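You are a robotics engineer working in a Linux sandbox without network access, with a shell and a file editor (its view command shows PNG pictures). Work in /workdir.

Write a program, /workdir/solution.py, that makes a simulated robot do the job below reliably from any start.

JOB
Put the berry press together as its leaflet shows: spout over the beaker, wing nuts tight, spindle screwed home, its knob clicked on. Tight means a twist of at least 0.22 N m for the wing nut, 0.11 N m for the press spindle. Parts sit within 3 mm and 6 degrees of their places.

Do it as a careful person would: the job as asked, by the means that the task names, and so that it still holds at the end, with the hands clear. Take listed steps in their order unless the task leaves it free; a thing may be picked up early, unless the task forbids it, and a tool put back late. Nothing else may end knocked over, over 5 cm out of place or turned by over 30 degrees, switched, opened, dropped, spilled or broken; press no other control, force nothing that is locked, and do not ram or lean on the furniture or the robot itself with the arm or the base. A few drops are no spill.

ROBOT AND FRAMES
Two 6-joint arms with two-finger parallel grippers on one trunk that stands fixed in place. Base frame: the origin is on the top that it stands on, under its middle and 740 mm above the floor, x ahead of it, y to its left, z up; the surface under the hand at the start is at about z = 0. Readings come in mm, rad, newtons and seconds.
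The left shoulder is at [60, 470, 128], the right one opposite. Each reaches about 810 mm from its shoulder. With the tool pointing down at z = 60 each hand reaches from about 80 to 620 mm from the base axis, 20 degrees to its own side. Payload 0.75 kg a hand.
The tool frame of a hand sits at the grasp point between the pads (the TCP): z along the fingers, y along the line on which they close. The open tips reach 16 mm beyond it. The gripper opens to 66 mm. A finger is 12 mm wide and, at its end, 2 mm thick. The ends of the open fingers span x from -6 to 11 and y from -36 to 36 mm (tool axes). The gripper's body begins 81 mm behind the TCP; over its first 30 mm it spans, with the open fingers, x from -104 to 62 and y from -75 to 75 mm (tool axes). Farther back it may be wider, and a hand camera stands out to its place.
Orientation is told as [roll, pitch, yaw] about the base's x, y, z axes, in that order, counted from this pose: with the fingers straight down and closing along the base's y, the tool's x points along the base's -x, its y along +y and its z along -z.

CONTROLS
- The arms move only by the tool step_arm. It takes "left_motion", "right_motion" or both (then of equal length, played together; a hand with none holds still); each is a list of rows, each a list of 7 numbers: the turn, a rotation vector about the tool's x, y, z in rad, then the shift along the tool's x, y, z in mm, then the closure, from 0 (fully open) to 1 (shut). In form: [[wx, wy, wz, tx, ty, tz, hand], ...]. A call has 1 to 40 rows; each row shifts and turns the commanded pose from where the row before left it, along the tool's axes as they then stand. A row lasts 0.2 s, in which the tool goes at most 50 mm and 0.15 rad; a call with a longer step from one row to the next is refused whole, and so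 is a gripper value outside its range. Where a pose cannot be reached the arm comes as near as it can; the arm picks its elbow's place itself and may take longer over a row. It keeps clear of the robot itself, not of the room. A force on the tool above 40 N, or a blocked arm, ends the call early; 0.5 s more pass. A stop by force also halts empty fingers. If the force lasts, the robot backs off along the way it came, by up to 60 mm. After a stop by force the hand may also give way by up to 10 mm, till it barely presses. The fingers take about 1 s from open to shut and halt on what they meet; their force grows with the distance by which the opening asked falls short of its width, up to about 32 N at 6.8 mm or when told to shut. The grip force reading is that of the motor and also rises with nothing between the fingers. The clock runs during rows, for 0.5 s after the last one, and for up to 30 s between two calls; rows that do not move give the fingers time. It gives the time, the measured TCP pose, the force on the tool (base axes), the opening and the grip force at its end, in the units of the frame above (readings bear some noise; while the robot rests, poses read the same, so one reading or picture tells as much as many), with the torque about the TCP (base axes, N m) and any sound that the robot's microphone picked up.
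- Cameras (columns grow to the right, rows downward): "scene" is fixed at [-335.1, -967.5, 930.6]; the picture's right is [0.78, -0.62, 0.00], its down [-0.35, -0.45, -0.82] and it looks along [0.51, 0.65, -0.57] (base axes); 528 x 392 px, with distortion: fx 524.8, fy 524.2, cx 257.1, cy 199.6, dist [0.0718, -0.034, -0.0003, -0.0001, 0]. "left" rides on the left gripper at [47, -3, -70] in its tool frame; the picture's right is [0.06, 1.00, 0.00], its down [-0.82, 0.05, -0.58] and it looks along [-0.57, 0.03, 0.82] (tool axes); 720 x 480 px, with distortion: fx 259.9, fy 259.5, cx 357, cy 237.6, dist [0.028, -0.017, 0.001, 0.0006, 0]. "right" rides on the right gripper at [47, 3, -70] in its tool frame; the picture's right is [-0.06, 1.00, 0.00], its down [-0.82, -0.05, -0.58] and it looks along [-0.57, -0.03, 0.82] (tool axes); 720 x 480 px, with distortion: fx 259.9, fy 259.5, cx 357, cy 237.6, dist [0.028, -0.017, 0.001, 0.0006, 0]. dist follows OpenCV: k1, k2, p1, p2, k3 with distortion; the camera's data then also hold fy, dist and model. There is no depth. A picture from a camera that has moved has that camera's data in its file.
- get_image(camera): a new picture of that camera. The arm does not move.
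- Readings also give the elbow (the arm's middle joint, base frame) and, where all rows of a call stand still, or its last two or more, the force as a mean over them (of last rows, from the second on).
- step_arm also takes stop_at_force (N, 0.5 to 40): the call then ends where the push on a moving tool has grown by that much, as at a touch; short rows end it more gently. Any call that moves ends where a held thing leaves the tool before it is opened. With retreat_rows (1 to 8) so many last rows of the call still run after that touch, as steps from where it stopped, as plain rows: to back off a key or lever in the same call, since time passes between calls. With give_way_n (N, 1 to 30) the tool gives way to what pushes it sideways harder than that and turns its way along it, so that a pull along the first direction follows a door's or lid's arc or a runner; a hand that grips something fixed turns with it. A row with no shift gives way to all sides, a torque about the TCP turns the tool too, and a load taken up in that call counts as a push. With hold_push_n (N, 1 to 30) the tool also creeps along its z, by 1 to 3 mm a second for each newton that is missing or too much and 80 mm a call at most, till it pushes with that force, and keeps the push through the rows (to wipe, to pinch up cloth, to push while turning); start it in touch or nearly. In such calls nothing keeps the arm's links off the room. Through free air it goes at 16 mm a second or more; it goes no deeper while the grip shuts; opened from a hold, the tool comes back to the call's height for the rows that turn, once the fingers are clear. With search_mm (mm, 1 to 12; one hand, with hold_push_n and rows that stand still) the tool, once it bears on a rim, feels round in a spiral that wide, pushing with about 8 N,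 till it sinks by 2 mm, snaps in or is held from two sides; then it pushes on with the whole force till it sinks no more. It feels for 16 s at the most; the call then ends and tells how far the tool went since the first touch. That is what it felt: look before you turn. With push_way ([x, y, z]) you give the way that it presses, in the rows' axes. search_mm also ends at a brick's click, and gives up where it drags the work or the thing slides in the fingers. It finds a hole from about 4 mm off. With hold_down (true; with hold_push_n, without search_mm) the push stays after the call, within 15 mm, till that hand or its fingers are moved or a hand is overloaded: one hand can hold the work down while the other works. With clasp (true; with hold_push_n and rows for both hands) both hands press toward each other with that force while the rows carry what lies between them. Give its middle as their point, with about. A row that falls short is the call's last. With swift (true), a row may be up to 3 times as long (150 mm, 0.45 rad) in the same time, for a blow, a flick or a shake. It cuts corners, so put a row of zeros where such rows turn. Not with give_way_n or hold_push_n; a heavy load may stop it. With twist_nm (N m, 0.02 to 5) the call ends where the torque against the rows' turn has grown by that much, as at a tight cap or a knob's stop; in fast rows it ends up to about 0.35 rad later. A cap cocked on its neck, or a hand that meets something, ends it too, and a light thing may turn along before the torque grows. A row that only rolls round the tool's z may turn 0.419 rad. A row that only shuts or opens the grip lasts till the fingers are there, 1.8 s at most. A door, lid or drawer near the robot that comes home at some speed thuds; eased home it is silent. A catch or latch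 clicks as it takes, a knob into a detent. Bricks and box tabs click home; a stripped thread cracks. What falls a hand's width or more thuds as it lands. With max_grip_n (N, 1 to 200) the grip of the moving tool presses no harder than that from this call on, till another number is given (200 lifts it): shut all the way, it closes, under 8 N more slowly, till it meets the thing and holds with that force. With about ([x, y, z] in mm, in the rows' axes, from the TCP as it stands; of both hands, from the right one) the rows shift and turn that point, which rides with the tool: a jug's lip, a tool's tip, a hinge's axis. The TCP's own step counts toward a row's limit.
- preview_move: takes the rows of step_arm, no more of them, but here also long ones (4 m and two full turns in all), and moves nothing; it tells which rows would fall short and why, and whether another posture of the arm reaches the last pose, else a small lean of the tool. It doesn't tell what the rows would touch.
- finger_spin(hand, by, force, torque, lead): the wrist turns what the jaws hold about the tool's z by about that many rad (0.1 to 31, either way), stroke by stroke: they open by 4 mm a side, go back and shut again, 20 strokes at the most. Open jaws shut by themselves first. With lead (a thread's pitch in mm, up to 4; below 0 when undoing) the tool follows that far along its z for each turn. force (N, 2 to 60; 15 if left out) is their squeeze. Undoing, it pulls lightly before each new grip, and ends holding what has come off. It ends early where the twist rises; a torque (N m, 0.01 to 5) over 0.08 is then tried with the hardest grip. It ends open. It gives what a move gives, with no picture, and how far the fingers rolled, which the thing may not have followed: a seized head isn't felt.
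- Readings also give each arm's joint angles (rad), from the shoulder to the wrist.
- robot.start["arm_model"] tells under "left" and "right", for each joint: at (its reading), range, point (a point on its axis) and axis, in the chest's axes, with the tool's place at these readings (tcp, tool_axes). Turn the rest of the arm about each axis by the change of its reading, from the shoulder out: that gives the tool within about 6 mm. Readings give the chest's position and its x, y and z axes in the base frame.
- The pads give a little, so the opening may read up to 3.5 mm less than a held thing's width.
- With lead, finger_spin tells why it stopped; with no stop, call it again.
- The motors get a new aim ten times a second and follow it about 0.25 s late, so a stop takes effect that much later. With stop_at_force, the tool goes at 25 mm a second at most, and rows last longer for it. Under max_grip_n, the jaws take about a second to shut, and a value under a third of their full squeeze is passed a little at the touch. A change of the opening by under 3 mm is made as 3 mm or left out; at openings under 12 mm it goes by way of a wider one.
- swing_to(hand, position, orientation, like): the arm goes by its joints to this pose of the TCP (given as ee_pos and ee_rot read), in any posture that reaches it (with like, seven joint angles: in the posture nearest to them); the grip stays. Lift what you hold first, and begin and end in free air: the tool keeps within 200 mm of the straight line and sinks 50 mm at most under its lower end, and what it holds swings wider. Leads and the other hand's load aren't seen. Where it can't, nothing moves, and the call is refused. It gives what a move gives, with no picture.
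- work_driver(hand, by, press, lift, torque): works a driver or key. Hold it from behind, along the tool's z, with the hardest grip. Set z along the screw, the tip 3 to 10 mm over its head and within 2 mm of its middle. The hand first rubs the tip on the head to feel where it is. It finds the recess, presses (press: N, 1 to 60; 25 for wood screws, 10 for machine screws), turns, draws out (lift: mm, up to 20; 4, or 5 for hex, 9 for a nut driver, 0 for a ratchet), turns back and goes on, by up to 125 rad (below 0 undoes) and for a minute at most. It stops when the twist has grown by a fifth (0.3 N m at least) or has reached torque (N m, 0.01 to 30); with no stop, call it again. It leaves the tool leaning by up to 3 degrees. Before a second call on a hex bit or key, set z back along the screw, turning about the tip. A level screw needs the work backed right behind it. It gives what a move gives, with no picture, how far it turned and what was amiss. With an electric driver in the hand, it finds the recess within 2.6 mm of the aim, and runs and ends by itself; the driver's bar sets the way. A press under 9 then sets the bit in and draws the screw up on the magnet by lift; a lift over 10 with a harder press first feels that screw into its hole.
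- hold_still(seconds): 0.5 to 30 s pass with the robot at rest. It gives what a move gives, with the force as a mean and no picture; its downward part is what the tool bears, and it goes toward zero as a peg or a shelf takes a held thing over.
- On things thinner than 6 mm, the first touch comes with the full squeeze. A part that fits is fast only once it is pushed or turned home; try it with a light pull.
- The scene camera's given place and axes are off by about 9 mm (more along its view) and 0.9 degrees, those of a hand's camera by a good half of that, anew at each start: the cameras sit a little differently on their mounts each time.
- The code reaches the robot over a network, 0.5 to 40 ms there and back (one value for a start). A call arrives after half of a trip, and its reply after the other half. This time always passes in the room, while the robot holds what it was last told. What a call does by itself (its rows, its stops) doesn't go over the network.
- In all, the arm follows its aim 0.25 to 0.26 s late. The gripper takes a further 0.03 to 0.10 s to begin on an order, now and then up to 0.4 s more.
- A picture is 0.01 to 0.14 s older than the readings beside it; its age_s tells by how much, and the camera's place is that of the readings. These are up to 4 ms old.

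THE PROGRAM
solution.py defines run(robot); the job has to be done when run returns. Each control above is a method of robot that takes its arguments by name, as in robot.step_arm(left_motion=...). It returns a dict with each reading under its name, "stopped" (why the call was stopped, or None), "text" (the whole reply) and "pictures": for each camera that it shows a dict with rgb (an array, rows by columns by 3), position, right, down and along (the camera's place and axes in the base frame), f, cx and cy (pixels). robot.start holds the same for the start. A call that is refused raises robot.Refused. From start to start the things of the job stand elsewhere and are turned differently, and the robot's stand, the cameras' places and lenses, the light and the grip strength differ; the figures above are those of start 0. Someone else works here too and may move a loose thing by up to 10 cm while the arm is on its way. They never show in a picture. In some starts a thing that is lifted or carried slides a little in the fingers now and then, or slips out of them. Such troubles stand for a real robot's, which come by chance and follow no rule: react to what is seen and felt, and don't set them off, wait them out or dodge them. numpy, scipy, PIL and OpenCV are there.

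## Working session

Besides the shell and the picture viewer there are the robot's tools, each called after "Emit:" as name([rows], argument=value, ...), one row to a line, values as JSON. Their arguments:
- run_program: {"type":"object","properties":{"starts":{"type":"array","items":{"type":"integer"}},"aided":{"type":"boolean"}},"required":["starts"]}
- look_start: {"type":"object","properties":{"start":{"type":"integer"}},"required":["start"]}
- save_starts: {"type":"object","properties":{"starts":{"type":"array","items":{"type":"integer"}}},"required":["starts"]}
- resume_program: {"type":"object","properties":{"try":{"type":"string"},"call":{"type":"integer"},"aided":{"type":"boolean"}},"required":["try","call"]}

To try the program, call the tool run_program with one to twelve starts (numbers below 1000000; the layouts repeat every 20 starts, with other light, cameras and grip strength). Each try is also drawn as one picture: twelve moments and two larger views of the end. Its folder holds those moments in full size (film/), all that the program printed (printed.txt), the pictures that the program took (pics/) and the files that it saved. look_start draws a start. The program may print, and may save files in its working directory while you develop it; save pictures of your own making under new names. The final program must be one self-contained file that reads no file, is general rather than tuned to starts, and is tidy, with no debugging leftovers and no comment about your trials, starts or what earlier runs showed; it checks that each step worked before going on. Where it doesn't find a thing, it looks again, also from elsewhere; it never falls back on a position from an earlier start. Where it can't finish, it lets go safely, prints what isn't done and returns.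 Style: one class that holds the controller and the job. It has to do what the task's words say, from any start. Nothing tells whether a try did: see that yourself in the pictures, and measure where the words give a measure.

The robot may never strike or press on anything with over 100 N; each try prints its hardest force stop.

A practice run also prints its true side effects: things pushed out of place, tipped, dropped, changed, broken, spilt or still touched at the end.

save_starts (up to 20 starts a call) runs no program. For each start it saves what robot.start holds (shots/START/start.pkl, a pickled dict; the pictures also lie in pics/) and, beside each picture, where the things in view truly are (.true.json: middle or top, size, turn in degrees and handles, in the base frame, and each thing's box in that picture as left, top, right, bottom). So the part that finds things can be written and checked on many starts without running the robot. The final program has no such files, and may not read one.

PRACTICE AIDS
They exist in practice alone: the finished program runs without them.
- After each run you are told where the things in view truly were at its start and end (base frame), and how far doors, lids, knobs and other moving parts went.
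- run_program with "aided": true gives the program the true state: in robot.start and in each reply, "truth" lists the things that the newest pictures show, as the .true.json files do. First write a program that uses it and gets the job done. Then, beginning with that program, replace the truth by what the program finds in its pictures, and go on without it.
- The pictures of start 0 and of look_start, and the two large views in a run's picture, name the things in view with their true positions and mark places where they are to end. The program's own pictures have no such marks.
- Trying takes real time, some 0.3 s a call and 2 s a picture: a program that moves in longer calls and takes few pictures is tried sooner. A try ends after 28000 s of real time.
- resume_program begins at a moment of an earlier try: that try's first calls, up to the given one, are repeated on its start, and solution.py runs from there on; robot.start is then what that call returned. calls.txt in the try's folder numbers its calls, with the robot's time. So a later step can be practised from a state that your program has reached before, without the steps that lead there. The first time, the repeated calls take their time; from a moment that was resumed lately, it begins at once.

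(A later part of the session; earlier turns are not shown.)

```bash
cd /workdir && cat src/d_arm.py src/e_vision.py src/f_control.py
```

```text
# ---------------------------------------------------------------- arm kinematics
# Joint angles turn right-handed about z, y, y, x, y, x; at zero the upper arm stands upright and
# the forearm and the tool point ahead.

UPPER_ARM, FOREARM, HAND_LENGTH = np.array([59.55, 0, 300]), 300.0, 199.9
TOOL_AXES = np.array([[0, 0, 1.0], [0, 1, 0], [-1, 0, 0]])
OPEN = 66.0
DOWN = np.diag([-1.0, 1, -1])
JOINT_LOW = np.array([-3.0, -1.76, -1.47, -2.98, 0.25, -2.98])
JOINT_HIGH = np.array([3.0, 1.16, 1.45, 2.98, 2.13, 2.98])


def chain(shoulder, q):
    """The tool's pose, and the direction of and a point on each joint's axis."""
    r1 = turn(q[0] * Z)
    r2 = r1 @ turn(q[1] * Y)
    r3 = r2 @ turn(q[2] * Y)
    r4 = r3 @ turn(q[3] * X)
    r6 = r4 @ turn(q[4] * Y) @ turn(q[5] * X)
    elbow = shoulder + r2 @ UPPER_ARM
    wrist = elbow + FOREARM * r3[:, 0]
    return (pose(wrist + HAND_LENGTH * r6[:, 0], r6 @ TOOL_AXES),
            np.array([Z, r1[:, 1], r1[:, 1], r3[:, 0], r4[:, 1], r6[:, 0]]),
            np.array([shoulder, shoulder, elbow, wrist, wrist, wrist]))


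def joints_for(shoulder, T):
    """Joint angles for a tool pose, and the reach to spare (below 0: too far)."""
    wrist = T[:3, 3] - HAND_LENGTH * T[:3, 2] - shoulder
    upper, bend = np.linalg.norm(UPPER_ARM), np.arctan2(UPPER_ARM[0], UPPER_ARM[2])
    spare = upper + FOREARM - np.linalg.norm(wrist)
    d = np.clip(upper + FOREARM - spare, 50, upper + FOREARM - 1e-3)
    q1 = np.arctan2(wrist[1], wrist[0])
    q2 = (np.arctan2(np.hypot(*wrist[:2]), wrist[2]) - bend
          - np.arccos((upper ** 2 + d ** 2 - FOREARM ** 2) / (2 * upper * d)))
    q3 = np.pi / 2 + bend - np.arccos((upper ** 2 + FOREARM ** 2 - d ** 2) / (2 * upper * FOREARM))
    m = (turn(q1 * Z) @ turn((q2 + q3) * Y)).T @ T[:3, :3] @ TOOL_AXES.T
    return np.array([q1, q2, q3, np.arctan2(m[1, 0], -m[2, 0]), np.arccos(np.clip(m[0, 0], -1, 1)),
                     np.arctan2(m[0, 1], m[0, 2])]), spare


def twists(axes, points):
    """Columns of (turn, shift at the origin) for turns about the given axes."""
    return np.vstack([axes.T, np.cross(points, axes).T])


def free_twists(axes, point):
    """Columns for three turns about a point and three shifts, all along the given axes."""
    return np.c_[twists(axes, np.tile(point, (3, 1))), np.vstack([np.zeros((3, 3)), axes.T])]



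def reach_cost(q, spare):
    """How awkward a posture is; infinite beyond the arm's limits."""
    margin = np.minimum(q - JOINT_LOW, JOINT_HIGH - q).min()
    if spare < 6 or margin < 0:
        return np.inf
    return max(0, 1 - spare / 40) ** 2 + max(0, 1 - margin / 0.3) ** 2 + 0.05 * q[3] ** 2 + 0.02 * q[5] ** 2


def servo_lead(shoulder, q, way):
    """How far the motors' aim has to lie ahead of the soft joints, against friction and weight."""
    T, axes, points = chain(shoulder, q)
    lever = (axes * np.cross(T[:3, 3] - 110 * T[:3, 2] - points, -Z)).sum(1) / 100
    friction = np.array([0.16, 0.05 + 0.16 * abs(lever[1]), 0.38, 0.13, 0.14, 0.18])
    return (way * friction - lever * [0, 0.25, 0.12, 0.55, 0.46, 0]) * DEG


def eased(count):
    """Fractions of a move that starts and ends gently."""
    return (1 - np.cos(np.pi * np.arange(1, count + 1) / count)) / 2

# ---------------------------------------------------------------- pictures

def project(view, points, camera=None):
    """Pixels and depths of base-frame points, and which of them lie in the picture."""
    p = apply(inv(view.camera if camera is None else camera), points)
    seen = (p[:, 2] > 5) & (abs(p[:, 0]) < 1.7 * p[:, 2]) & (abs(p[:, 1]) < 1.2 * p[:, 2])
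    depth = np.where(seen, p[:, 2], 1e6)
    x, y = p[:, 0] / depth, p[:, 1] / depth
    k1, k2, p1, p2, k3 = view.dist
    r2 = x * x + y * y
    radial = 1 + r2 * (k1 + r2 * (k2 + r2 * k3))
    pixels = np.c_[x * radial + 2 * p1 * x * y + p2 * (r2 + 2 * x * x),
                   y * radial + p1 * (r2 + 2 * y * y) + 2 * p2 * x * y] * np.diag(view.K)[:2] + view.K[:2, 2]
    return pixels, depth, seen & (pixels > 2).all(1) & (pixels < np.array(view.rgb.shape[1::-1]) - 3).all(1)


def rays(view, pixels):
    """Unit rays in the camera's frame."""
    flat = cv2.undistortPoints(np.asarray(pixels, float).reshape(-1, 1, 2), view.K, view.dist).reshape(-1, 2)
    return unit(np.c_[flat, np.ones(len(flat))])


def contrast_image(rgb):
    """Brightness and two colour differences; colour counts for more, since shadows have none."""
    r, g, b = np.moveaxis(rgb.astype(np.float32), 2, 0)
    return cv2.GaussianBlur(np.dstack([(r + g + b) / 3, 1.3 * (r - g), (r + g) / 2 - b]), (0, 0), 0.6)


def outline(view, body, T, others=(), spacing=3.0):
    """The edge samples of a shape that a view should show."""
    s, eye = body.samples, view.camera[:3, 3]
    to_eye = unit(apply(inv(T), eye) - s[:, :3])
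    f1, f2 = (s[:, 6:9] * to_eye).sum(1), (s[:, 9:12] * to_eye).sum(1)
    rim = f1 * f2 < 0
    index = np.flatnonzero(rim | ((s[:, 13] > 0) & (np.minimum(f1, f2) > 0.05)))
    points = apply(T, s[index, :3])
    pixels, depth, seen = project(view, points)
    along = project(view, points + 0.05 * s[index, 3:6] @ T[:3, :3].T)[0] - pixels
    length = 20 * np.linalg.norm(along, axis=1) * s[index, 12]
    stride = np.maximum(1, spacing // np.maximum(length, 0.5)).astype(int)
    seen &= index % stride == 0
    seen[seen] = ~hidden(points[seen], eye, [(body, T), *others])
    return Record(index=index[seen], local=s[index[seen], :3], pixels=pixels[seen], rim=rim[index[seen]],
                  normals=unit(along[seen]) @ [[0, 1], [-1, 0]],
                  weight=np.minimum(length * stride / 4, 1.5)[seen])


def find_edges(view, edges, reach, keep=4):
    """Adds the strongest colour steps across each sample: their offsets (px) and strengths (0 to 1)."""
    n = len(edges.pixels)
    edges.offsets, edges.strength = np.zeros((n, keep)), np.zeros((n, keep))
    if not n:
        return edges
    s = np.arange(-reach - 1, reach + 1.01, 0.5)
    across = edges.pixels[:, None] + s[:, None] * edges.normals[:, None]
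    side = (edges.normals @ [[0, 1], [-1, 0]])[:, None]
    colours = sum(cv2.remap(view.contrast, (across + k * side).astype(np.float32), None, cv2.INTER_CUBIC,
                            borderMode=cv2.BORDER_REPLICATE) for k in (-1.5, 0, 1.5)) / 3
    step = np.linalg.norm(colours[:, 2:] - colours[:, :-2], axis=2)
    before, here, after = step[:, :-2], step[:, 1:-1], step[:, 2:]
    strength = np.where((here >= before) & (here > after), np.maximum(here - 2, 0) / (here + 4), 0)
    offsets = s[2:-2] + 0.25 * (before - after) / np.minimum(before - 2 * here + after, -1e-6)
    best = np.argsort(-strength * np.exp(-0.5 * (s[2:-2] / reach) ** 2), axis=1)[:, :keep]
    edges.offsets, edges.strength = np.take_along_axis(offsets, best, 1), np.take_along_axis(strength, best, 1)
    return edges


def edge_equations(view, edges, T, sigma):
    """Normal equations for a twist of the shape against the camera, and how well its edges agree."""
    points = apply(T, edges.local)
    pixels, depth, _ = project(view, points)
    errors = edges.offsets - ((pixels - edges.pixels) * edges.normals).sum(1)[:, None]
    likely = edges.strength ** 2 * np.exp(-0.5 * (errors / sigma) ** 2)
    total = likely.sum(1)
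    error = (likely * errors).sum(1) / (total + 1e-9)
    weight = edges.weight * total / (total + 0.12) / (0.7 + 0.25 * sigma ** 2)
    p = apply(inv(view.camera), points)
    slope = np.c_[edges.normals, -(edges.normals * p[:, :2]).sum(1) / depth] * (view.K[0, 0] / depth)[:, None]
    slope = slope @ view.camera[:3, :3].T
    J = np.c_[np.cross(points, slope), slope]
    agreement = (edges.strength * np.exp(-0.5 * (errors / 0.9) ** 2)).max(1, initial=0)
    return J.T @ (weight[:, None] * J), J.T @ (weight * error), agreement



def features(view):
    """Rays and descriptors of the picture's spots that are not on the fingers."""
    sift = cv2.SIFT_create(2500, contrastThreshold=0.015, enable_precise_upscale=True)
    spots, descriptors = sift.detectAndCompute(cv2.cvtColor(view.rgb, cv2.COLOR_RGB2GRAY), None)
    directions = rays(view, [spot.pt for spot in spots])
    free = ~hidden(apply(view.camera, 300 * directions), view.camera[:3, 3], view.fingers)
    return directions[free], np.sqrt(descriptors / descriptors.sum(1, keepdims=True))[free]


def shared_rays(first, second):
    """Pairs of rays that two pictures' features have in common."""
    (a, da), (b, db) = first, second
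    likeness = da @ db.T
    rows, best = np.arange(len(a)), likeness.argmax(1)
    top, mutual = likeness[rows, best], likeness.argmax(0)[best] == rows
    likeness[rows, best] = 0
    good = mutual & (1 - top < 0.55 * (1 - likeness.max(1)))
    a, b = a[good], b[best[good]]
    if len(a) < 12:
        return a[:0], b[:0]
    fitting = cv2.findEssentialMat(a[:, :2] / a[:, 2:], b[:, :2] / b[:, 2:], np.eye(3), cv2.RANSAC, 0.999, 0.005)[1]
    keep = np.flatnonzero(fitting) if fitting is not None and fitting.sum() >= 12 else rows[:0]
    keep = keep[::len(keep) // 100 + 1]
    return a[keep], b[keep]


def ray_equations(match, sigma):
    """Normal equations for a twist of the first camera that makes shared rays meet."""
    A, B = match.first.camera, match.second.camera
    a, b, base = match.a @ A[:3, :3].T, match.b @ B[:3, :3].T, A[:3, 3] - B[:3, 3]
    scale = match.first.K[0, 0] / np.linalg.norm(np.c_[np.cross(base, a), np.cross(base, b)], axis=1)
    normal = np.cross(a, b)
    error = normal @ base * scale
    J = np.c_[np.cross(A[:3, 3], normal) + np.cross(a, np.cross(b, base)), normal] * scale[:, None]
    weight = 1 / (0.4 * sigma ** 2 + error ** 2)
    return J.T @ (weight[:, None] * J), -J.T @ (weight * error)


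class Trouble(Exception):
    """A step did not work as planned."""


class PressJob:
    """The controller of both arms and the job that they do."""

    def __init__(self, robot):
        self.robot, self.reading = robot, robot.start
        self.shapes = make_shapes()
        self.arms = [self.new_arm("left", 1), self.new_arm("right", -1)]
        self.things = {}
        self.views, self.matches = [], []

    def new_arm(self, name, side):
        """An arm's state. Its joint offsets and its camera's mount are calibrated from pictures."""
        picture = self.robot.start["pictures"][name]
        rot = Rotation.from_euler("xyz", self.reading[name + "_ee_rot"]).as_matrix() @ DOWN
        camera = Rotation.from_matrix(np.c_[picture["right"], picture["down"], picture["along"]]).as_matrix()
        return Record(name=name, side=side, shoulder=np.array([60, 470 * side, 128.0]),
                      signs=np.array([-side, 1, 1, -side, 1, -side]), offsets=np.zeros(6),
                      mount=pose([47.2, -2.84 * side, -70], rot.T @ camera), mount_error=np.zeros(6), aim=None, goal=None,
                      way=np.zeros(6), trim=np.zeros(6), noise=np.zeros(6), closure=0.0, held=None)

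    # ------------------------------------------------------------ moving

    def call(self, arm, control, **arguments):
        self.reading = getattr(self.robot, control)(**arguments)
        arm.noise = np.zeros(6)
        return self.reading["stopped"]

    def read_joints(self, arm):
        angles = np.array(self.reading[arm.name + "_joint angles"])
        return angles[[0, 1, 3, 4, 5, 6]] * arm.signs - [0, 0, np.pi / 2, 0, 0, 0]

    def joints(self, arm):
        return self.read_joints(arm) + arm.offsets + arm.noise

    def tool(self, arm):
        return chain(arm.shoulder, self.joints(arm))[0]

    def goal(self, arm):
        return chain(arm.shoulder, arm.goal)[0]

    def width(self, arm):
        return self.reading[arm.name + "_width"]

    def aim_for(self, arm, q):
        return chain(arm.shoulder, q - arm.offsets + arm.trim + servo_lead(arm.shoulder, q, arm.way))[0]

    def rebase(self, arm):
        """Takes up the arm's present pose after a call that left its command elsewhere."""
        arm.goal, arm.way, arm.trim = self.joints(arm), np.zeros(6), np.zeros(6)
        arm.aim = chain(arm.shoulder, self.read_joints(arm))[0]

    def sync(self, arm):
        """Sets the commanded pose, on which all rows build, to a known one."""
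        self.rebase(arm)
        arm.aim = self.aim_for(arm, arm.goal)
        self.call(arm, "swing_to", hand=arm.name, position=arm.aim[:3, 3].tolist(),
                  orientation=Rotation.from_matrix(arm.aim[:3, :3] @ DOWN).as_euler("xyz").tolist())

    def play(self, arm, path, rest=1, **options):
        """Follows a path of true joint angles. Returns why it was stopped, if it was."""
        rows = []
        for q in path:
            arm.way = np.clip(arm.way + (q - arm.goal) / 0.002, -1, 1)
            aim = self.aim_for(arm, q)
            count = int(max(np.divide(gap(arm.aim, aim), (48, 0.145)))) + 1
            for left in range(count, 0, -1):
                following = between(arm.aim, aim, 1 / left)
                step = inv(arm.aim) @ following
                rows.append([*turn_vector(step), *step[:3, 3], arm.closure])
                arm.aim = following
            arm.goal = q
        rows += [[0] * 6 + [arm.closure]] * rest
        for first in range(0, len(rows), 40):
            motion = np.array(rows[first:first + 40], float).tolist()
            stopped = self.call(arm, "step_arm", **{arm.name + "_motion": motion}, **options)
            if stopped:
                self.rebase(arm)
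                return stopped
        return None

    def sweep(self, arm, start, end, pace=1.0):
        """The path from one set of joint angles to another."""
        marks = [chain(arm.shoulder, q)[0] for q in np.linspace(start, end, 6)]
        rows = sum(max(np.divide(gap(a, b), (30, 0.09))) for a, b in zip(marks, marks[1:]))
        return [start + s * (end - start) for s in eased(int(rows / pace) + 2)]

    def line(self, arm, start, end, step=12.0):
        """The path on which the tool goes straight from one pose to another."""
        rows = int(max(np.divide(gap(start, end), (step, step / 200)))) + 2
        path = [joints_for(arm.shoulder, between(start, end, s)) for s in eased(rows)]
        if min(spare for _, spare in path) < -2 or abs(np.diff([q for q, _ in path], axis=0)).max() > 1:
            raise Trouble("a straight move is out of reach")
        return [q for q, _ in path]

    def follow(self, arm, path, **options):
        stopped = self.play(arm, path, **options)
        if stopped:
            raise Trouble(f"the {arm.name} arm was stopped: {stopped}")

    def slide(self, arm, T, step=12.0):
        self.follow(arm, self.line(arm, self.goal(arm), T, step))

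    def nudge(self, arm):
        """Corrects the motors' aim by what the joints still miss."""
        miss = arm.goal - self.joints(arm)
        miss[abs(miss) < 0.07 * DEG] = 0
        arm.trim = np.clip(arm.trim + miss * np.where(miss * arm.way > 0, 0.9, 0.3), -2 * DEG, 2 * DEG)
        arm.way = np.where(miss == 0, arm.way, np.sign(miss))
        self.follow(arm, [arm.goal])

    def settle(self, arm, within=1.0, point=(0, 0, 0), tries=4):
        for _ in range(tries):
            if np.linalg.norm(apply(self.tool(arm), point) - apply(self.goal(arm), point)) < within:
                break
            self.nudge(arm)

    def set_opening(self, arm, opening, force=200):
        arm.closure = float(np.clip(1 - opening / OPEN, 0, 1))
        self.play(arm, [], rest=2 if opening else 4, max_grip_n=force)
```

```bash
cd /workdir && cat src/g_plan.py src/h_see.py
```

```text
    # ------------------------------------------------------------ planning

    def bodies(self, without=()):
        return [(thing.shape, thing.pose) for thing in self.things.values()
                if thing.pose is not None and not any(thing is other for other in without)]

    def room(self, without=()):
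        """A distance grid of all that can be hit. Table and board lie a little lower in it, so
        that the fingertips may come close to them."""
        cell, origin, size = 4.0, np.array([-100, -660, -12.0]), np.array([220, 330, 115])
        grid = np.tile(np.minimum(origin[2] + cell * np.arange(size[2]) + SUNK, 60).astype(np.float32), (*size[:2], 1))
        for body, T in self.bodies(without) + [(self.shapes["robot"], pose())]:
            T = shifted(T, -SUNK * Z) if body is self.shapes["board"] else T
            skin = apply(T, body.skin)
            low = np.clip((skin.min(0) - 48 - origin) // cell, 0, size).astype(int)
            high = np.clip((skin.max(0) + 52 - origin) // cell, 0, size).astype(int)
            part = grid[low[0]:high[0], low[1]:high[1], low[2]:high[2]]
            nodes = origin + cell * (low + np.indices(part.shape).reshape(3, -1).T)
            np.minimum(part, distance_to(body, apply(inv(T), nodes)).reshape(part.shape), out=part)
        return Record(grid=grid, origin=origin, cell=cell)

    def finger_points(self, opening):
        one = self.shapes["finger"].skin + opening / 2 * Y
        return np.vstack([one, one * [1, -1, 1]])

    def hand_points(self, opening, load=None):
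        """Points on the hand and what it holds, each with the extra room that it needs."""
        fingers, palm = self.finger_points(opening), self.shapes["palm"].skin
        parts = [np.c_[fingers, np.clip((10 - fingers[:, 2]) / 20, 0, 3)], np.c_[palm, np.full(len(palm), 5)]]
        if load is not None:
            parts.append(np.c_[apply(load.in_hand, load.shape.skin), np.zeros(len(load.shape.skin))])
        return np.vstack(parts)

    def above_support(self, T, opening):
        """The tool pose, raised if need be so that the fingertips clear the table and the board."""
        points, board = apply(T, self.finger_points(opening)), self.things["board"]
        free = min(points[:, 2].min(), distance_to(board.shape, apply(inv(board.pose), points)).min())
        return shifted(T, max(1.2 - free, 0) * Z)

    def clearance(self, room, arm, path, hand):
        """The least distance of the hand and the forearm from the room along a path."""
        points = []
        for q in path:
            T, _, joints = chain(arm.shoulder, q)
            points += [np.c_[apply(T, hand[:, :3]), hand[:, 3]], np.c_[np.linspace(*joints[2:4], 8), np.full(8, 38)]]
        points = np.vstack(points)
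        return (np.minimum(distance_to(room, points[:, :3]), points[:, 2] + SUNK) - points[:, 3]).min()

    def route(self, arm, end, room):
        """A free path to the given joint angles: direct, or by way of raised postures."""
        hand, start = self.hand_points(self.width(arm), arm.held), arm.goal
        near = [self.clearance(room, arm, [q], hand) - 1.5 for q in (start, end)]

        def free(a, b):
            path = self.sweep(arm, a, b, 0.6)
            for q in path[len(path) // 2:] + path[:len(path) // 2]:
                need = min(ROUTE_MARGIN, *(room_there + 60 * abs(q - there).max() for room_there, there in zip(near, (start, end))))
                if self.clearance(room, arm, [q], hand) < need:
                    return False
            return True

        def raised(q, by):
            T = chain(arm.shoulder, q)[0]
            inward = unit((arm.shoulder - T[:3, 3]) * [1, 1, 0])
            for back in (0, 30, 60, 100, 150):
                q_up, spare = joints_for(arm.shoulder, shifted(T, by * Z + back * inward))
                if spare > 10:
                    break
            return np.clip(q_up, JOINT_LOW, JOINT_HIGH)

        def detours():
            yield []
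            for by in (40, 90, 150, 220):
                yield from ([raised((start + end) / 2, by)], [raised(start, by)], [raised(end, by)],
                            [raised(start, by), raised(end, by)])
            random = np.random.default_rng(0)
            for _ in range(200):
                yield [raised(q + random.normal(0, 0.2, 6), random.uniform(30, 250)) for q in (start, end)]

        for stops in detours():
            legs = list(zip([start] + stops, stops + [end]))
            if all(free(a, b) for a, b in legs):
                return [q for a, b in legs for q in self.sweep(arm, a, b)]
        raise Trouble(f"no free way for the {arm.name} arm")

    def travel(self, arm, T, room=None):
        arm.trim = np.zeros(6)
        self.follow(arm, self.route(arm, joints_for(arm.shoulder, T)[0], room or self.room([arm.held])))

    def park(self, arm):
        T = pose([250, 480 * arm.side, 290], DOWN)
        if gap(self.goal(arm), T)[0] > 20:
            self.travel(arm, T)

    def holds(self, kind, most=90):
        """The poses that the tool can have in a part's frame while it holds the part."""
        for spot, lean, side in product(KINDS[kind].grips, range(-most, most + 1, 5), (1, -1)):
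            if lean % 10 and abs(lean) > 45:
                continue
            y, z = side * spot.across, turn(lean * DEG * spot.across) @ -Z
            T = pose(spot.at - (16 - spot.depth) * z, np.c_[np.cross(y, z), y, z])
            body = self.shapes[kind]
            if all(distance_to(body, apply(T, self.finger_points(w))).min() > least
                   for w, least in ((spot.width + 1, -1.5), (min(spot.width + 10, OPEN), 0.8))):
                yield Record(tool=T, width=spot.width, lean=abs(lean) * DEG)

    def best_access(self, arm, room, tools, opening, lift, limit=np.inf):
        """Of several tool poses, the best one at which the hand can come, close or open, and go.
        It comes or goes along its own axis with open fingers, and straight up by the given lift."""
        rated = []
        for T in tools:
            stations = [joints_for(arm.shoulder, S) for S in (T, shifted(T, lift * Z), shifted(T, -BACK_OFF * T[:3, 2]))]
            if abs(np.ptp([q for q, _ in stations], axis=0)).max() < 1:
                rated.append((np.mean([reach_cost(*s) for s in stations]), T, [q for q, _ in stations]))
        best, hand = Record(cost=limit, tool=None), self.hand_points(opening)
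        for cost, T, (there, above, behind) in sorted(rated, key=lambda item: item[0]):
            if cost >= best.cost:
                break
            free = self.clearance(room, arm, [there], hand)
            if free >= MARGIN:
                free = min(free, self.clearance(room, arm, [above, behind, (there + above) / 2, (there + behind) / 2], hand))
                cost += max(0, 1 - (free - MARGIN) / 6)
            if free >= MARGIN and cost < best.cost:
                best = Record(cost=cost, tool=T)
        return best

    def plan_move(self, thing, source, target, lift, room, arms=None):
        """The best arm and grip to take a part from one pose to another, or None."""
        kind, best = KINDS[thing.kind], None
        for hold in sorted(self.holds(thing.kind), key=lambda hold: hold.lean):
            for arm in arms or self.arms:
                limit = (best.cost if best else np.inf) - hold.lean ** 2
                picks = [source @ pose(rot=turn(a * Z)) @ hold.tool for a in kind.pick_yaws]
                pick = self.best_access(arm, room, picks, min(hold.width + 2 * PICK_PLAY, OPEN), PICK_LIFT, limit)
                if pick.tool is None:
                    continue
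                tilt = angle(pick.tool[:3, 2], -Z) ** 2
                places = [target @ pose(rot=turn(a * Z)) @ hold.tool for a in kind.yaws]
                place = self.best_access(arm, room, places, min(hold.width + 2 * PLACE_PLAY, OPEN), lift, limit - pick.cost - tilt)
                if place.tool is not None:
                    best = Record(arm=arm, width=hold.width, pick=inv(source) @ pick.tool, place=inv(target) @ place.tool,
                                  cost=hold.lean ** 2 + tilt + pick.cost + place.cost)
        return best

    # ------------------------------------------------------------ seeing

    def look(self, arm):
        picture = self.robot.get_image(camera=arm.name)["pictures"][arm.name]
        rgb = np.ascontiguousarray(picture["rgb"], np.uint8)
        view = Record(arm=arm, rgb=rgb, contrast=contrast_image(rgb), dist=np.array(picture["dist"], float),
                      K=np.array([[picture["f"], 0, picture["cx"]], [0, picture["fy"], picture["cy"]], [0, 0, 1]]),
                      read=self.read_joints(arm), noise=arm.noise, opening=self.width(arm))
        self.locate_view(view)
        if arm.held:
            arm.held.pose = view.tool @ arm.held.in_hand
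        return view

    def locate_view(self, view):
        arm = view.arm
        view.tool, axes, points = chain(arm.shoulder, view.read + arm.offsets + view.noise)
        view.twists, view.camera = twists(axes, points), view.tool @ arm.mount
        view.fingers = [(self.shapes["finger"], view.tool @ pose(side * (view.opening / 2 - 0.5) * Y, np.diag([1, side, 1])))
                        for side in (1, -1)]

    def edges_of(self, view, thing, reach):
        others = self.bodies([thing, self.things.get("board")]) + view.fingers
        return find_edges(view, outline(view, thing.shape, thing.pose, others), reach)

    def adjust(self, views, doubts, sigmas=(4, 2, 1.2, 0.8), matches=(), noise=0.15 * DEG):
        """Fits things and cameras to the edges in the views; with matches, also the arms' calibration.

        doubts lists (thing, spread): how far it may turn about and shift along the base axes. A
        thing that is mounted or held moves along with the stand or the hand. Each thing gets a
        score, the share of its edges that were found, and the views' joint errors are corrected.
        """
        spreads, values = [], []

        def unknowns(spread, value=np.zeros(6)):
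            spreads.append(np.broadcast_to(spread, 6))
            values.append(value)
            return slice(6 * len(values) - 6, 6 * len(values))

        for view in views:
            view.slot = unknowns(noise, view.noise)
        slots = {thing.name: unknowns(spread) for thing, spread in doubts}
        calibrated = [(arm, unknowns(3 * DEG, arm.offsets), unknowns([0.5 * DEG] * 3 + [5] * 3, arm.mount_error))
                      for arm in self.arms if matches]
        x, stiffness = np.concatenate(values), np.concatenate(spreads) ** -2.0

        def camera_motion(view):
            J = np.zeros((6, len(x)))
            J[:, view.slot] = view.twists
            for arm, offsets, mount in calibrated:
                if arm is view.arm:
                    J[:, offsets], J[:, mount] = view.twists, free_twists(view.camera[:3, :3].T, view.camera[:3, 3])
            return J

        def thing_motion(thing):
            J = np.zeros((6, len(x)))
            for mover in (thing, thing.base):
                if mover is not None and mover.name in slots:
                    J[:, slots[mover.name]] = free_twists(np.eye(3), apply(mover.pose, mover.shape.middle))
            return J + sum(camera_motion(view) for view in views if view.arm.held is thing)

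        for sigma in sigmas:
            sights = [(view, thing, self.edges_of(view, thing, int(2 * sigma + 2))) for view in views for thing, _ in doubts]
            for _ in range(3):
                H, g = np.diag(stiffness), -stiffness * x
                cameras = {id(view): camera_motion(view) for view in views}
                motions = {name: thing_motion(thing) for name, thing in self.things.items() if thing.base or name in slots}
                terms = [(motions[thing.name] - cameras[id(view)], *edge_equations(view, edges, thing.pose, sigma)[:2])
                         for view, thing, edges in sights if len(edges.local)]
                terms += [(cameras[id(match.first)] - cameras[id(match.second)], *ray_equations(match, sigma)) for match in matches]
                for J, h, b in terms:
                    H += J.T @ h @ J
                    g += J.T @ b
                step = np.linalg.solve(H, g)
                x = x + step
                for name, J in motions.items():
                    thing, twist = self.things[name], J @ step
                    middle = apply(thing.pose, thing.shape.middle)
                    thing.pose = shifted(turned(thing.pose, twist[:3], middle), twist[3:] + np.cross(twist[:3], middle))
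                for arm, offsets, mount in calibrated:
                    arm.offsets, arm.mount_error = x[offsets], x[mount]
                    arm.mount = arm.mount @ pose(step[mount][3:], turn(step[mount][:3]))
                for view in views:
                    view.noise = x[view.slot]
                    self.locate_view(view)
        variance = np.diag(np.linalg.inv(H))
        for thing, _ in doubts:
            found = [(edges.weight @ edge_equations(view, edges, thing.pose, 1)[2], edges.weight.sum())
                     for view, seen, edges in sights if seen is thing and len(edges.local)]
            agreeing, thing.evidence = np.sum([(0, 0), *found], 0)
            thing.score, thing.spread = agreeing / (thing.evidence + 3), np.sqrt(variance[slots[thing.name]])

    def observe(self, arm, doubts, sigmas=(4, 2, 1.2, 0.8)):
        """Takes a picture and corrects the things, the hand and what it holds by it."""
        view = self.look(arm)
        self.adjust([view], doubts, sigmas)
        arm.noise = view.noise
        if arm.held:
            arm.held.in_hand = inv(view.tool) @ arm.held.pose
        return view
```

```bash
cd /workdir && cat devh.py dev0.py exp6.py truth.py; cat exp2.py | head -30
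```

```text
# ======== development harness
import pickle,os,sys,time
np.set_printoptions(precision=2,suppress=True,linewidth=200)
LOG=open('log.txt','a')
def P(*a): print(*a,file=LOG,flush=True)
class Proxy:
    def __init__(s,robot,n=0): s.r=robot;s.start=robot.start;s.Refused=robot.Refused;s.n=n;s.truth=robot.start.get('truth');s.f=open('replies.txt','a')
    def __getattr__(s,k):
        def f(**a):
            r=getattr(s.r,k)(**a);s.n+=1
            if r.get('truth'): s.truth=r['truth']
            h=a.get('hand') or ('left' if 'left_motion' in a else 'right')
            d={x:(len(y) if x.endswith('motion') else y) for x,y in a.items() if x not in('position','orientation')}
            extra=[l for l in r['text'].split('\n') if not l.startswith(('left','right','chest','time_s'))] if k!='get_image' else ''
            print(s.n,k,d,r.get('time_s'),r.get(h+'_ee_pos'),r.get(h+'_ee_rot'),'F',r.get(h+'_ft_force'),'T',r.get(h+'_wrist_torque'),'w',r.get(h+'_width'),r.get(h+'_gripper_force'),extra,file=s.f,flush=True)
            return r
        return f
def save_state(job,tag):
    d={k:v for k,v in vars(job).items() if k not in('robot','shapes')}
    for t in job.things.values(): t.shape=None
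    pickle.dump((job.robot.n,d),open(f'state_{tag}.pkl','wb'))
    for t in job.things.values(): t.shape=job.shapes[t.kind]
    P('== state',tag,'call',job.robot.n)
def load_state(cls,robot,path):
    n,d=pickle.load(open(path,'rb'));job=cls.__new__(cls);vars(job).update(d);job.robot=Proxy(robot,n);job.shapes=make_shapes()
    for t in job.things.values(): t.shape=job.shapes[t.kind]
    return job
def show_truth(job,*names):
    for t in job.robot.truth or []:
        if any(n in t['name'] for n in names): P('   truth',t['name'],t['centre'],t['yaw'],t['tilt'],{k:v for k,v in t.items() if k not in('name','centre','yaw','tilt','size','box','foot_top_z')})
def known_start0(job):
    _,PO,_=pickle.load(open('/workdir/geo.pkl','rb'));x=pickle.load(open('/workdir/cams46.pkl','rb'))[1]
    for arm,y in zip(job.arms,(x[18:],x[:18])): arm.offsets=y[:6].copy();arm.mount=arm.mount@pose(y[9:12],turn(y[6:9]))
    for n,T in PO.items(): job.things[n]=Record(name=n,kind=n,shape=job.shapes[n],pose=T)
    job.shapes['leaflet']=shape(hull([(x,y,z) for x,z in((515,0),(710,0),(710,265),(660,265)) for y in(30,460)]),cell=8)
    job.things['leaflet']=Record(name='leaflet',kind='leaflet',shape=job.shapes['leaflet'],pose=pose())
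_ms=make_shapes
def make_shapes():
    S=_ms();S.setdefault('leaflet',shape(hull([(x,y,z) for x,z in((515,0),(710,0),(710,265),(660,265)) for y in(30,460)]),cell=8));return S
def err(job,arm):
    D=job.tool(arm)@inv(job.goal(arm));return job.tool(arm)[:3,3]-job.goal(arm)[:3,3],turn_vector(D)/DEG
def snap(job,arm,*names):
    job.robot.get_image(camera=arm.name);show_truth(job,*names)
def blind_pick(job,th,plan,room):
    arm=plan.arm
    for a in job.arms:
        if a is not arm: job.park(a)
    op=min(plan.width+2*PICK_PLAY,OPEN);T=job.above_support(th.pose@plan.pick,op)
    job.travel(arm,shifted(T,-BACK_OFF*T[:3,2]),job.room());job.set_opening(arm,op);job.settle(arm);P('pre',*err(job,arm),job.width(arm))
    job.slide(arm,shifted(T,-6*T[:3,2]),8);P('near',*err(job,arm));job.nudge(arm);job.slide(arm,T,4);P('at',*err(job,arm));job.settle(arm,1.2);P('at',*err(job,arm))
    job.set_opening(arm,0,KINDS[th.kind].force);P('shut',job.width(arm),job.reading[arm.name+'_gripper_force'],*err(job,arm))
    th.in_hand=inv(T)@th.pose;arm.held=th
    job.slide(arm,shifted(T,PICK_LIFT*Z),8);P('lifted',job.width(arm),*err(job,arm));snap(job,arm,th.kind)
    c=apply(job.tool(arm)@th.in_hand,th.shape.middle);P('   expect',c)
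def blind_place(job,th,plan,G,lift,contact,room,release=True):
    arm=plan.arm;T=G@plan.place;pt=th.in_hand[:3,3]
    job.travel(arm,shifted(T,lift*Z),room);P('hover',*err(job,arm));job.slide(arm,shifted(T,(contact+4)*Z),6);P('low',*err(job,arm));job.settle(arm,.8,pt,5);P('low',*err(job,arm));snap(job,arm,th.kind)
    P('   expect',apply(job.tool(arm)@th.in_hand,th.shape.middle))
    job.slide(arm,shifted(T,-3*Z),3);P('down',*err(job,arm),job.reading[arm.name+'_ft_force']);snap(job,arm,th.kind)
    if release: blind_release(job,th,plan,G)
def blind_release(job,th,plan,G):
    arm=plan.arm
    job.slide(arm,job.tool(arm),3)
    job.set_opening(arm,min(plan.width+2*PLACE_PLAY,OPEN));arm.held=None;th.pose=G
    T=job.goal(arm);job.slide(arm,shifted(T,-BACK_OFF*T[:3,2]),8);snap(job,arm,th.kind,'stand');P('   want',apply(G,th.shape.middle))
def draw(job,view,names,sc=1):
    im=cv2.resize(view.rgb[...,::-1],None,fx=sc,fy=sc,interpolation=cv2.INTER_CUBIC)
    for n in names:
        th=job.things[n]
        if th.pose is None: continue
        e=job.edges_of(view,th,3)
        if not len(e.local): continue
        for x,a in zip(e.pixels,edge_equations(view,e,th.pose,1)[2]): cv2.circle(im,(int(((x[0]+.5)*sc-.5)*16),int(((x[1]+.5)*sc-.5)*16)),12,(0,255,0) if a>.4 else (255,0,255),-1,cv2.LINE_AA,4)
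    return im
def sp(rot,tr,yaw=None,z=None): return np.array([rot*DEG,rot*DEG,(rot if yaw is None else yaw)*DEG,tr,tr,tr if z is None else z])
def rel(job,th):
    D=inv(job.things['stand'].pose)@th.pose;return f"{th.name} {D[:3,3]} tilt {angle(D[:3,2],Z)/DEG:.1f} yaw {np.arctan2(D[1,0],D[0,0])/DEG:.1f} sc {getattr(th,'score',0):.2f} ev {getattr(th,'evidence',0):.0f}"
def obs(job,arm,doubts,tag=None,sig=(4,2,1.2,.8)):
    v=job.observe(arm,[(job.things[n],s) for n,s in doubts.items()],sig)
    for n in doubts: P('   ',rel(job,job.things[n]))
    if tag: cv2.imwrite(f'o_{job.robot.n:03d}_{tag}.png',draw(job,v,doubts))
    return v
STAND=sp(.1,1.5,.4,.3)
def vpick(job,th,p,sig=(4,2,1.2,.8),d0=sp(3,3,5,1)):
    arm=p.arm
    for a in job.arms:
        if a is not arm: job.park(a)
    op=min(p.width+2*PICK_PLAY,OPEN);T=job.above_support(th.pose@p.pick,op)
    job.travel(arm,shifted(T,-BACK_OFF*T[:3,2]),job.room());job.set_opening(arm,op)
    obs(job,arm,{th.name:d0},'pre',sig);show_truth(job,th.kind);P(apply(th.pose,th.shape.middle))
    T=job.above_support(th.pose@p.pick,op)
    job.slide(arm,shifted(T,-8*T[:3,2]),8);job.settle(arm,1);obs(job,arm,{th.name:sp(1,1)},'near');T=job.above_support(th.pose@p.pick,op);job.slide(arm,T,4);P('at',*err(job,arm))
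    job.set_opening(arm,0,KINDS[th.kind].force);P('shut',job.width(arm),job.reading[arm.name+'_gripper_force'],*err(job,arm))
    th.in_hand=inv(T)@th.pose;arm.held=th
    job.slide(arm,shifted(T,PICK_LIFT*Z),8);obs(job,arm,{th.name:sp(6,3)},'held');show_truth(job,th.kind)
def vplace(job,th,p,G,lift,low,zs,room,others):
    arm=p.arm;st=job.things['stand'];at=(inv(st.pose)@G)[:3,3]*[1,1,0]
    def target():
        D=inv(st.pose)@job.goal(arm)@th.in_hand
        return st.pose@pose(at,turn(upright(D[:3,2],Z))@D[:3,:3])@inv(th.in_hand)
    job.travel(arm,shifted(G@p.place,lift*Z),room)
    obs(job,arm,{th.name:sp(4,2),**others},'hover');show_truth(job,th.kind)
    job.slide(arm,shifted(target(),(low+2)*Z),6)
    for k in range(4):
        obs(job,arm,{th.name:sp(1,.5),**others},'low');show_truth(job,th.kind)
        T=shifted(target(),low*Z);e=(T@th.in_hand)[:3,3]-th.pose[:3,3];P('e',e)
        if np.linalg.norm(e[:2])<.7: break
        arm.goal=joints_for(arm.shoulder,T)[0];job.nudge(arm)
    for z in zs:
        job.slide(arm,shifted(target(),z*Z),2);P('z',z,*err(job,arm),job.reading[arm.name+'_ft_force'],sound(job));obs(job,arm,{th.name:sp(2,1),**others},'down');show_truth(job,th.kind)
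def sound(job): return [l for l in job.reading['text'].split('\n') if not l.startswith(('left','right','chest','time_s'))]
def tz(job,arm): return round(job.tool(arm)[:3,2]@job.reading[arm.name+'_wrist_torque'],2)
# offline helpers: a job with true poses from the saved starts
from lib import *
import pickle,time
from truth import things as true_things
np.set_printoptions(precision=2,suppress=True,linewidth=170)
NAMES={'berry press board':'board','berry press leaflet':'leaflet','press stand':'stand','juice beaker':'beaker','juice pan':'pan','drain disc':'disc','stave basket':'basket','pressing plate':'plate','cross bar':'bar','wing nut':'nut','press spindle':'spindle','spindle knob':'knob','spindle block':'block'}
def true_pose(t,S):
    k=NAMES[t['name']];yaw,tilt=t['yaw']*DEG,t['tilt']*DEG
    R=turn(yaw*Z)
    if k in('nut','spindle'): R=R@turn(tilt*X)
    mid={'stand':[0,-30,99.5],'pan':[0,-15,10.5],'knob':[0,0,11.5]}.get(k,S[k].middle)
    return pose(np.array(t['centre'])-R@mid,R)
def offline(s,job=None):
    start=pickle.load(open(f'/workdir/shots/{s}/start.pkl','rb'))
    job=job or PressJob(Record(start=start));job.things={}
    for t in true_things(s):
        k=NAMES[t['name']]
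        if k in job.shapes:
            n=k if k not in job.things else k+'2'
            job.things[n]=Record(name=n,kind=k,shape=job.shapes[k],pose=true_pose(t,job.shapes))
    return job
def run(robot):
    job=load_state(PressJob,robot,'/workdir/runs/012_start0/state_nutstop.pkl');st=job.things['stand'];arm=job.arms[1];job.rebase(arm)
    snap(job,arm,'nut')
    job.set_opening(arm,50);job.slide(arm,shifted(job.goal(arm),30*Z))
    th=job.things['spindle'];R=turn(-21*DEG*Z)@turn(-X*80*DEG);th.pose=pose(np.array([372,249,21])-45*R[:,2],R)
    G=st.pose@pose([0,0,168]);room=job.room([th]);p=job.plan_move(th,th.pose,G,32,room)
    P(p.arm.name,p.cost,angle((th.pose@p.pick)[:3,2],-Z)/DEG,angle((G@p.place)[:3,2],-Z)/DEG)
    vpick(job,th,p,(10,7,4,2,1.2,.8),sp(3,6,15,1));O=dict(stand=STAND,bar=sp(.1,.4))
    vplace(job,th,p,G,32,191,(180,170,165,162),room,O);arm=p.arm
    D=lambda:dict(spindle=sp(1,.5,.1,2),**O)
    job.set_opening(arm,42);arm.held=None;th.base=st;obs(job,arm,D(),'rel');show_truth(job,'spindle')
    T=job.goal(arm);job.slide(arm,shifted(T,-BACK_OFF*T[:3,2]),8);job.park(arm);arm=job.arms[1]
    LEAN=14*DEG
    def grip_pose(a):
        c=apply(th.pose,66.8*Z);out=unit((c-arm.shoulder)*[1,1,0]);z=-Z*np.cos(LEAN)+out*np.sin(LEAN);y=np.cross(Z,out)
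        return pose(c-8*z,np.c_[np.cross(y,z),y,z]@turn(a*Z))
    job.travel(arm,shifted(grip_pose(-1),30*Z),job.room());job.set_opening(arm,42);obs(job,arm,D(),'above');job.slide(arm,grip_pose(-1),5);job.settle(arm);obs(job,arm,D(),'at')
    save_state(job,'spgrip')
    for k in range(24):
        job.set_opening(arm,0,10);w=job.width(arm)
        q0=arm.goal.copy();q1=joints_for(arm.shoulder,shifted(grip_pose(1.1),-1.0*Z))[0]
        s=job.play(arm,[q0+(q1-q0)*s for s in np.linspace(0,1,19)[1:]],twist_nm=.15)
        P('k',k,s,'w',w,job.width(arm),'roll %.0f'%((job.joints(arm)[5]-q0[5])/DEG),tz(job,arm),job.reading['right_ft_force'],*err(job,arm))
        job.set_opening(arm,42)
        if s: break
        obs(job,arm,D(),'turned');show_truth(job,'press spindle','bar')
        job.follow(arm,job.sweep(arm,arm.goal,joints_for(arm.shoulder,grip_pose(-1))[0],2))
    obs(job,arm,D(),'turned');show_truth(job,'press spindle','bar')
    job.follow(arm,job.sweep(arm,arm.goal,joints_for(arm.shoulder,grip_pose(-.2))[0],2));job.settle(arm)
    save_state(job,'spstop');job.set_opening(arm,0,30)
    for k in range(16):
        q=arm.goal.copy();q[5]+=.025;s=job.play(arm,[q],rest=2)
        P('tw',k,s,'q6 %.1f'%(job.joints(arm)[5]/DEG),(arm.goal-job.joints(arm))/DEG,tz(job,arm),job.reading['right_ft_force'],sound(job));snap(job,arm,'press spindle')
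import json,glob,pickle,numpy as np
def things(s):
    out={}
    for c in ['scene','left','right']:
        t=json.load(open(f'shots/{s}/pics/000_{c}.true.json'))
        for x in t['things']:
            out[(x['name'],tuple(x['centre']))]=x
    return sorted(out.values(),key=lambda x:x['name'])
if __name__=='__main__':
  for s in range(20):
    d=pickle.load(open(f'shots/{s}/start.pkl','rb'))
    print('---',s,d['left_ee_pos'],d['right_ee_pos'],d['pictures']['scene']['position'])
    for x in things(s):
        print('  ',x['name'][-14:],x['centre'],x['size'] if s<3 or x['name'] in('press stand',) else '',x['yaw'],x['tilt'], {k:v for k,v in x.items() if k not in('name','centre','size','yaw','tilt','box','foot_top_z')} or '')
def run(robot):
    job=load_state(PressJob,robot,'/workdir/runs/007_start0/state_bar.pkl');st=job.things['stand']
    for n,t in job.things.items(): t.base=st if n in('beaker','pan','disc','basket','plate','bar') else None
    for a in job.arms: a.mount_error=np.zeros(6)
    arm=job.arms[1];obs(job,arm,dict(stand=STAND,bar=sp(.2,1),basket=sp(.2,1),pan=sp(.2,1)),'stand')
    th=job.things['nut'];G=st.pose@pose([POST,0,195]);room=job.room([th]);p=job.plan_move(th,th.pose,G,18,room)
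    P(p.arm.name,p.cost,angle((th.pose@p.pick)[:3,2],-Z)/DEG,angle((G@p.place)[:3,2],-Z)/DEG,joints_for(p.arm.shoulder,th.pose@p.pick),joints_for(p.arm.shoulder,G@p.place),p.pick)
    arm=p.arm
    for a in job.arms:
        if a is not arm: job.park(a)
    op=min(p.width+2*PICK_PLAY,OPEN);T=job.above_support(th.pose@p.pick,op)
    job.travel(arm,shifted(T,-BACK_OFF*T[:3,2]),job.room());job.set_opening(arm,op)
    obs(job,arm,dict(nut=sp(3,3,5,1)),'pre');show_truth(job,'nut');P(apply(th.pose,th.shape.middle))
    T=job.above_support(th.pose@p.pick,op)
    job.slide(arm,shifted(T,-8*T[:3,2]),8);job.settle(arm,1);obs(job,arm,dict(nut=sp(1,1)),'near');T=job.above_support(th.pose@p.pick,op);job.slide(arm,T,4);P('at',*err(job,arm))
    job.set_opening(arm,0,20);P('shut',job.width(arm),job.reading[arm.name+'_gripper_force'],*err(job,arm))
    th.in_hand=inv(T)@th.pose;arm.held=th
    job.slide(arm,shifted(T,PICK_LIFT*Z),8);obs(job,arm,dict(nut=sp(8,3)),'held');show_truth(job,'nut');P(th.in_hand,inv(p.pick))
    def target():
        D=inv(st.pose)@job.goal(arm)@th.in_hand
        return st.pose@pose([POST,0,0],turn(upright(D[:3,2],Z))@D[:3,:3])@inv(th.in_hand)
    job.travel(arm,shifted(G@p.place,18*Z),room)
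    obs(job,arm,dict(nut=sp(4,2),stand=STAND,bar=sp(.2,1)),'hover');show_truth(job,'nut')
    job.slide(arm,shifted(target(),204*Z),6)
    for k in range(4):
        obs(job,arm,dict(nut=sp(1,.5),stand=STAND,bar=sp(.1,.3)),'low');show_truth(job,'nut')
        T=shifted(target(),202*Z);e=(T@th.in_hand)[:3,3]-th.pose[:3,3];P('e',e)
        if np.linalg.norm(e[:2])<.7: break
        arm.goal=joints_for(arm.shoulder,T)[0];job.nudge(arm)
    save_state(job,'nutlow')
```

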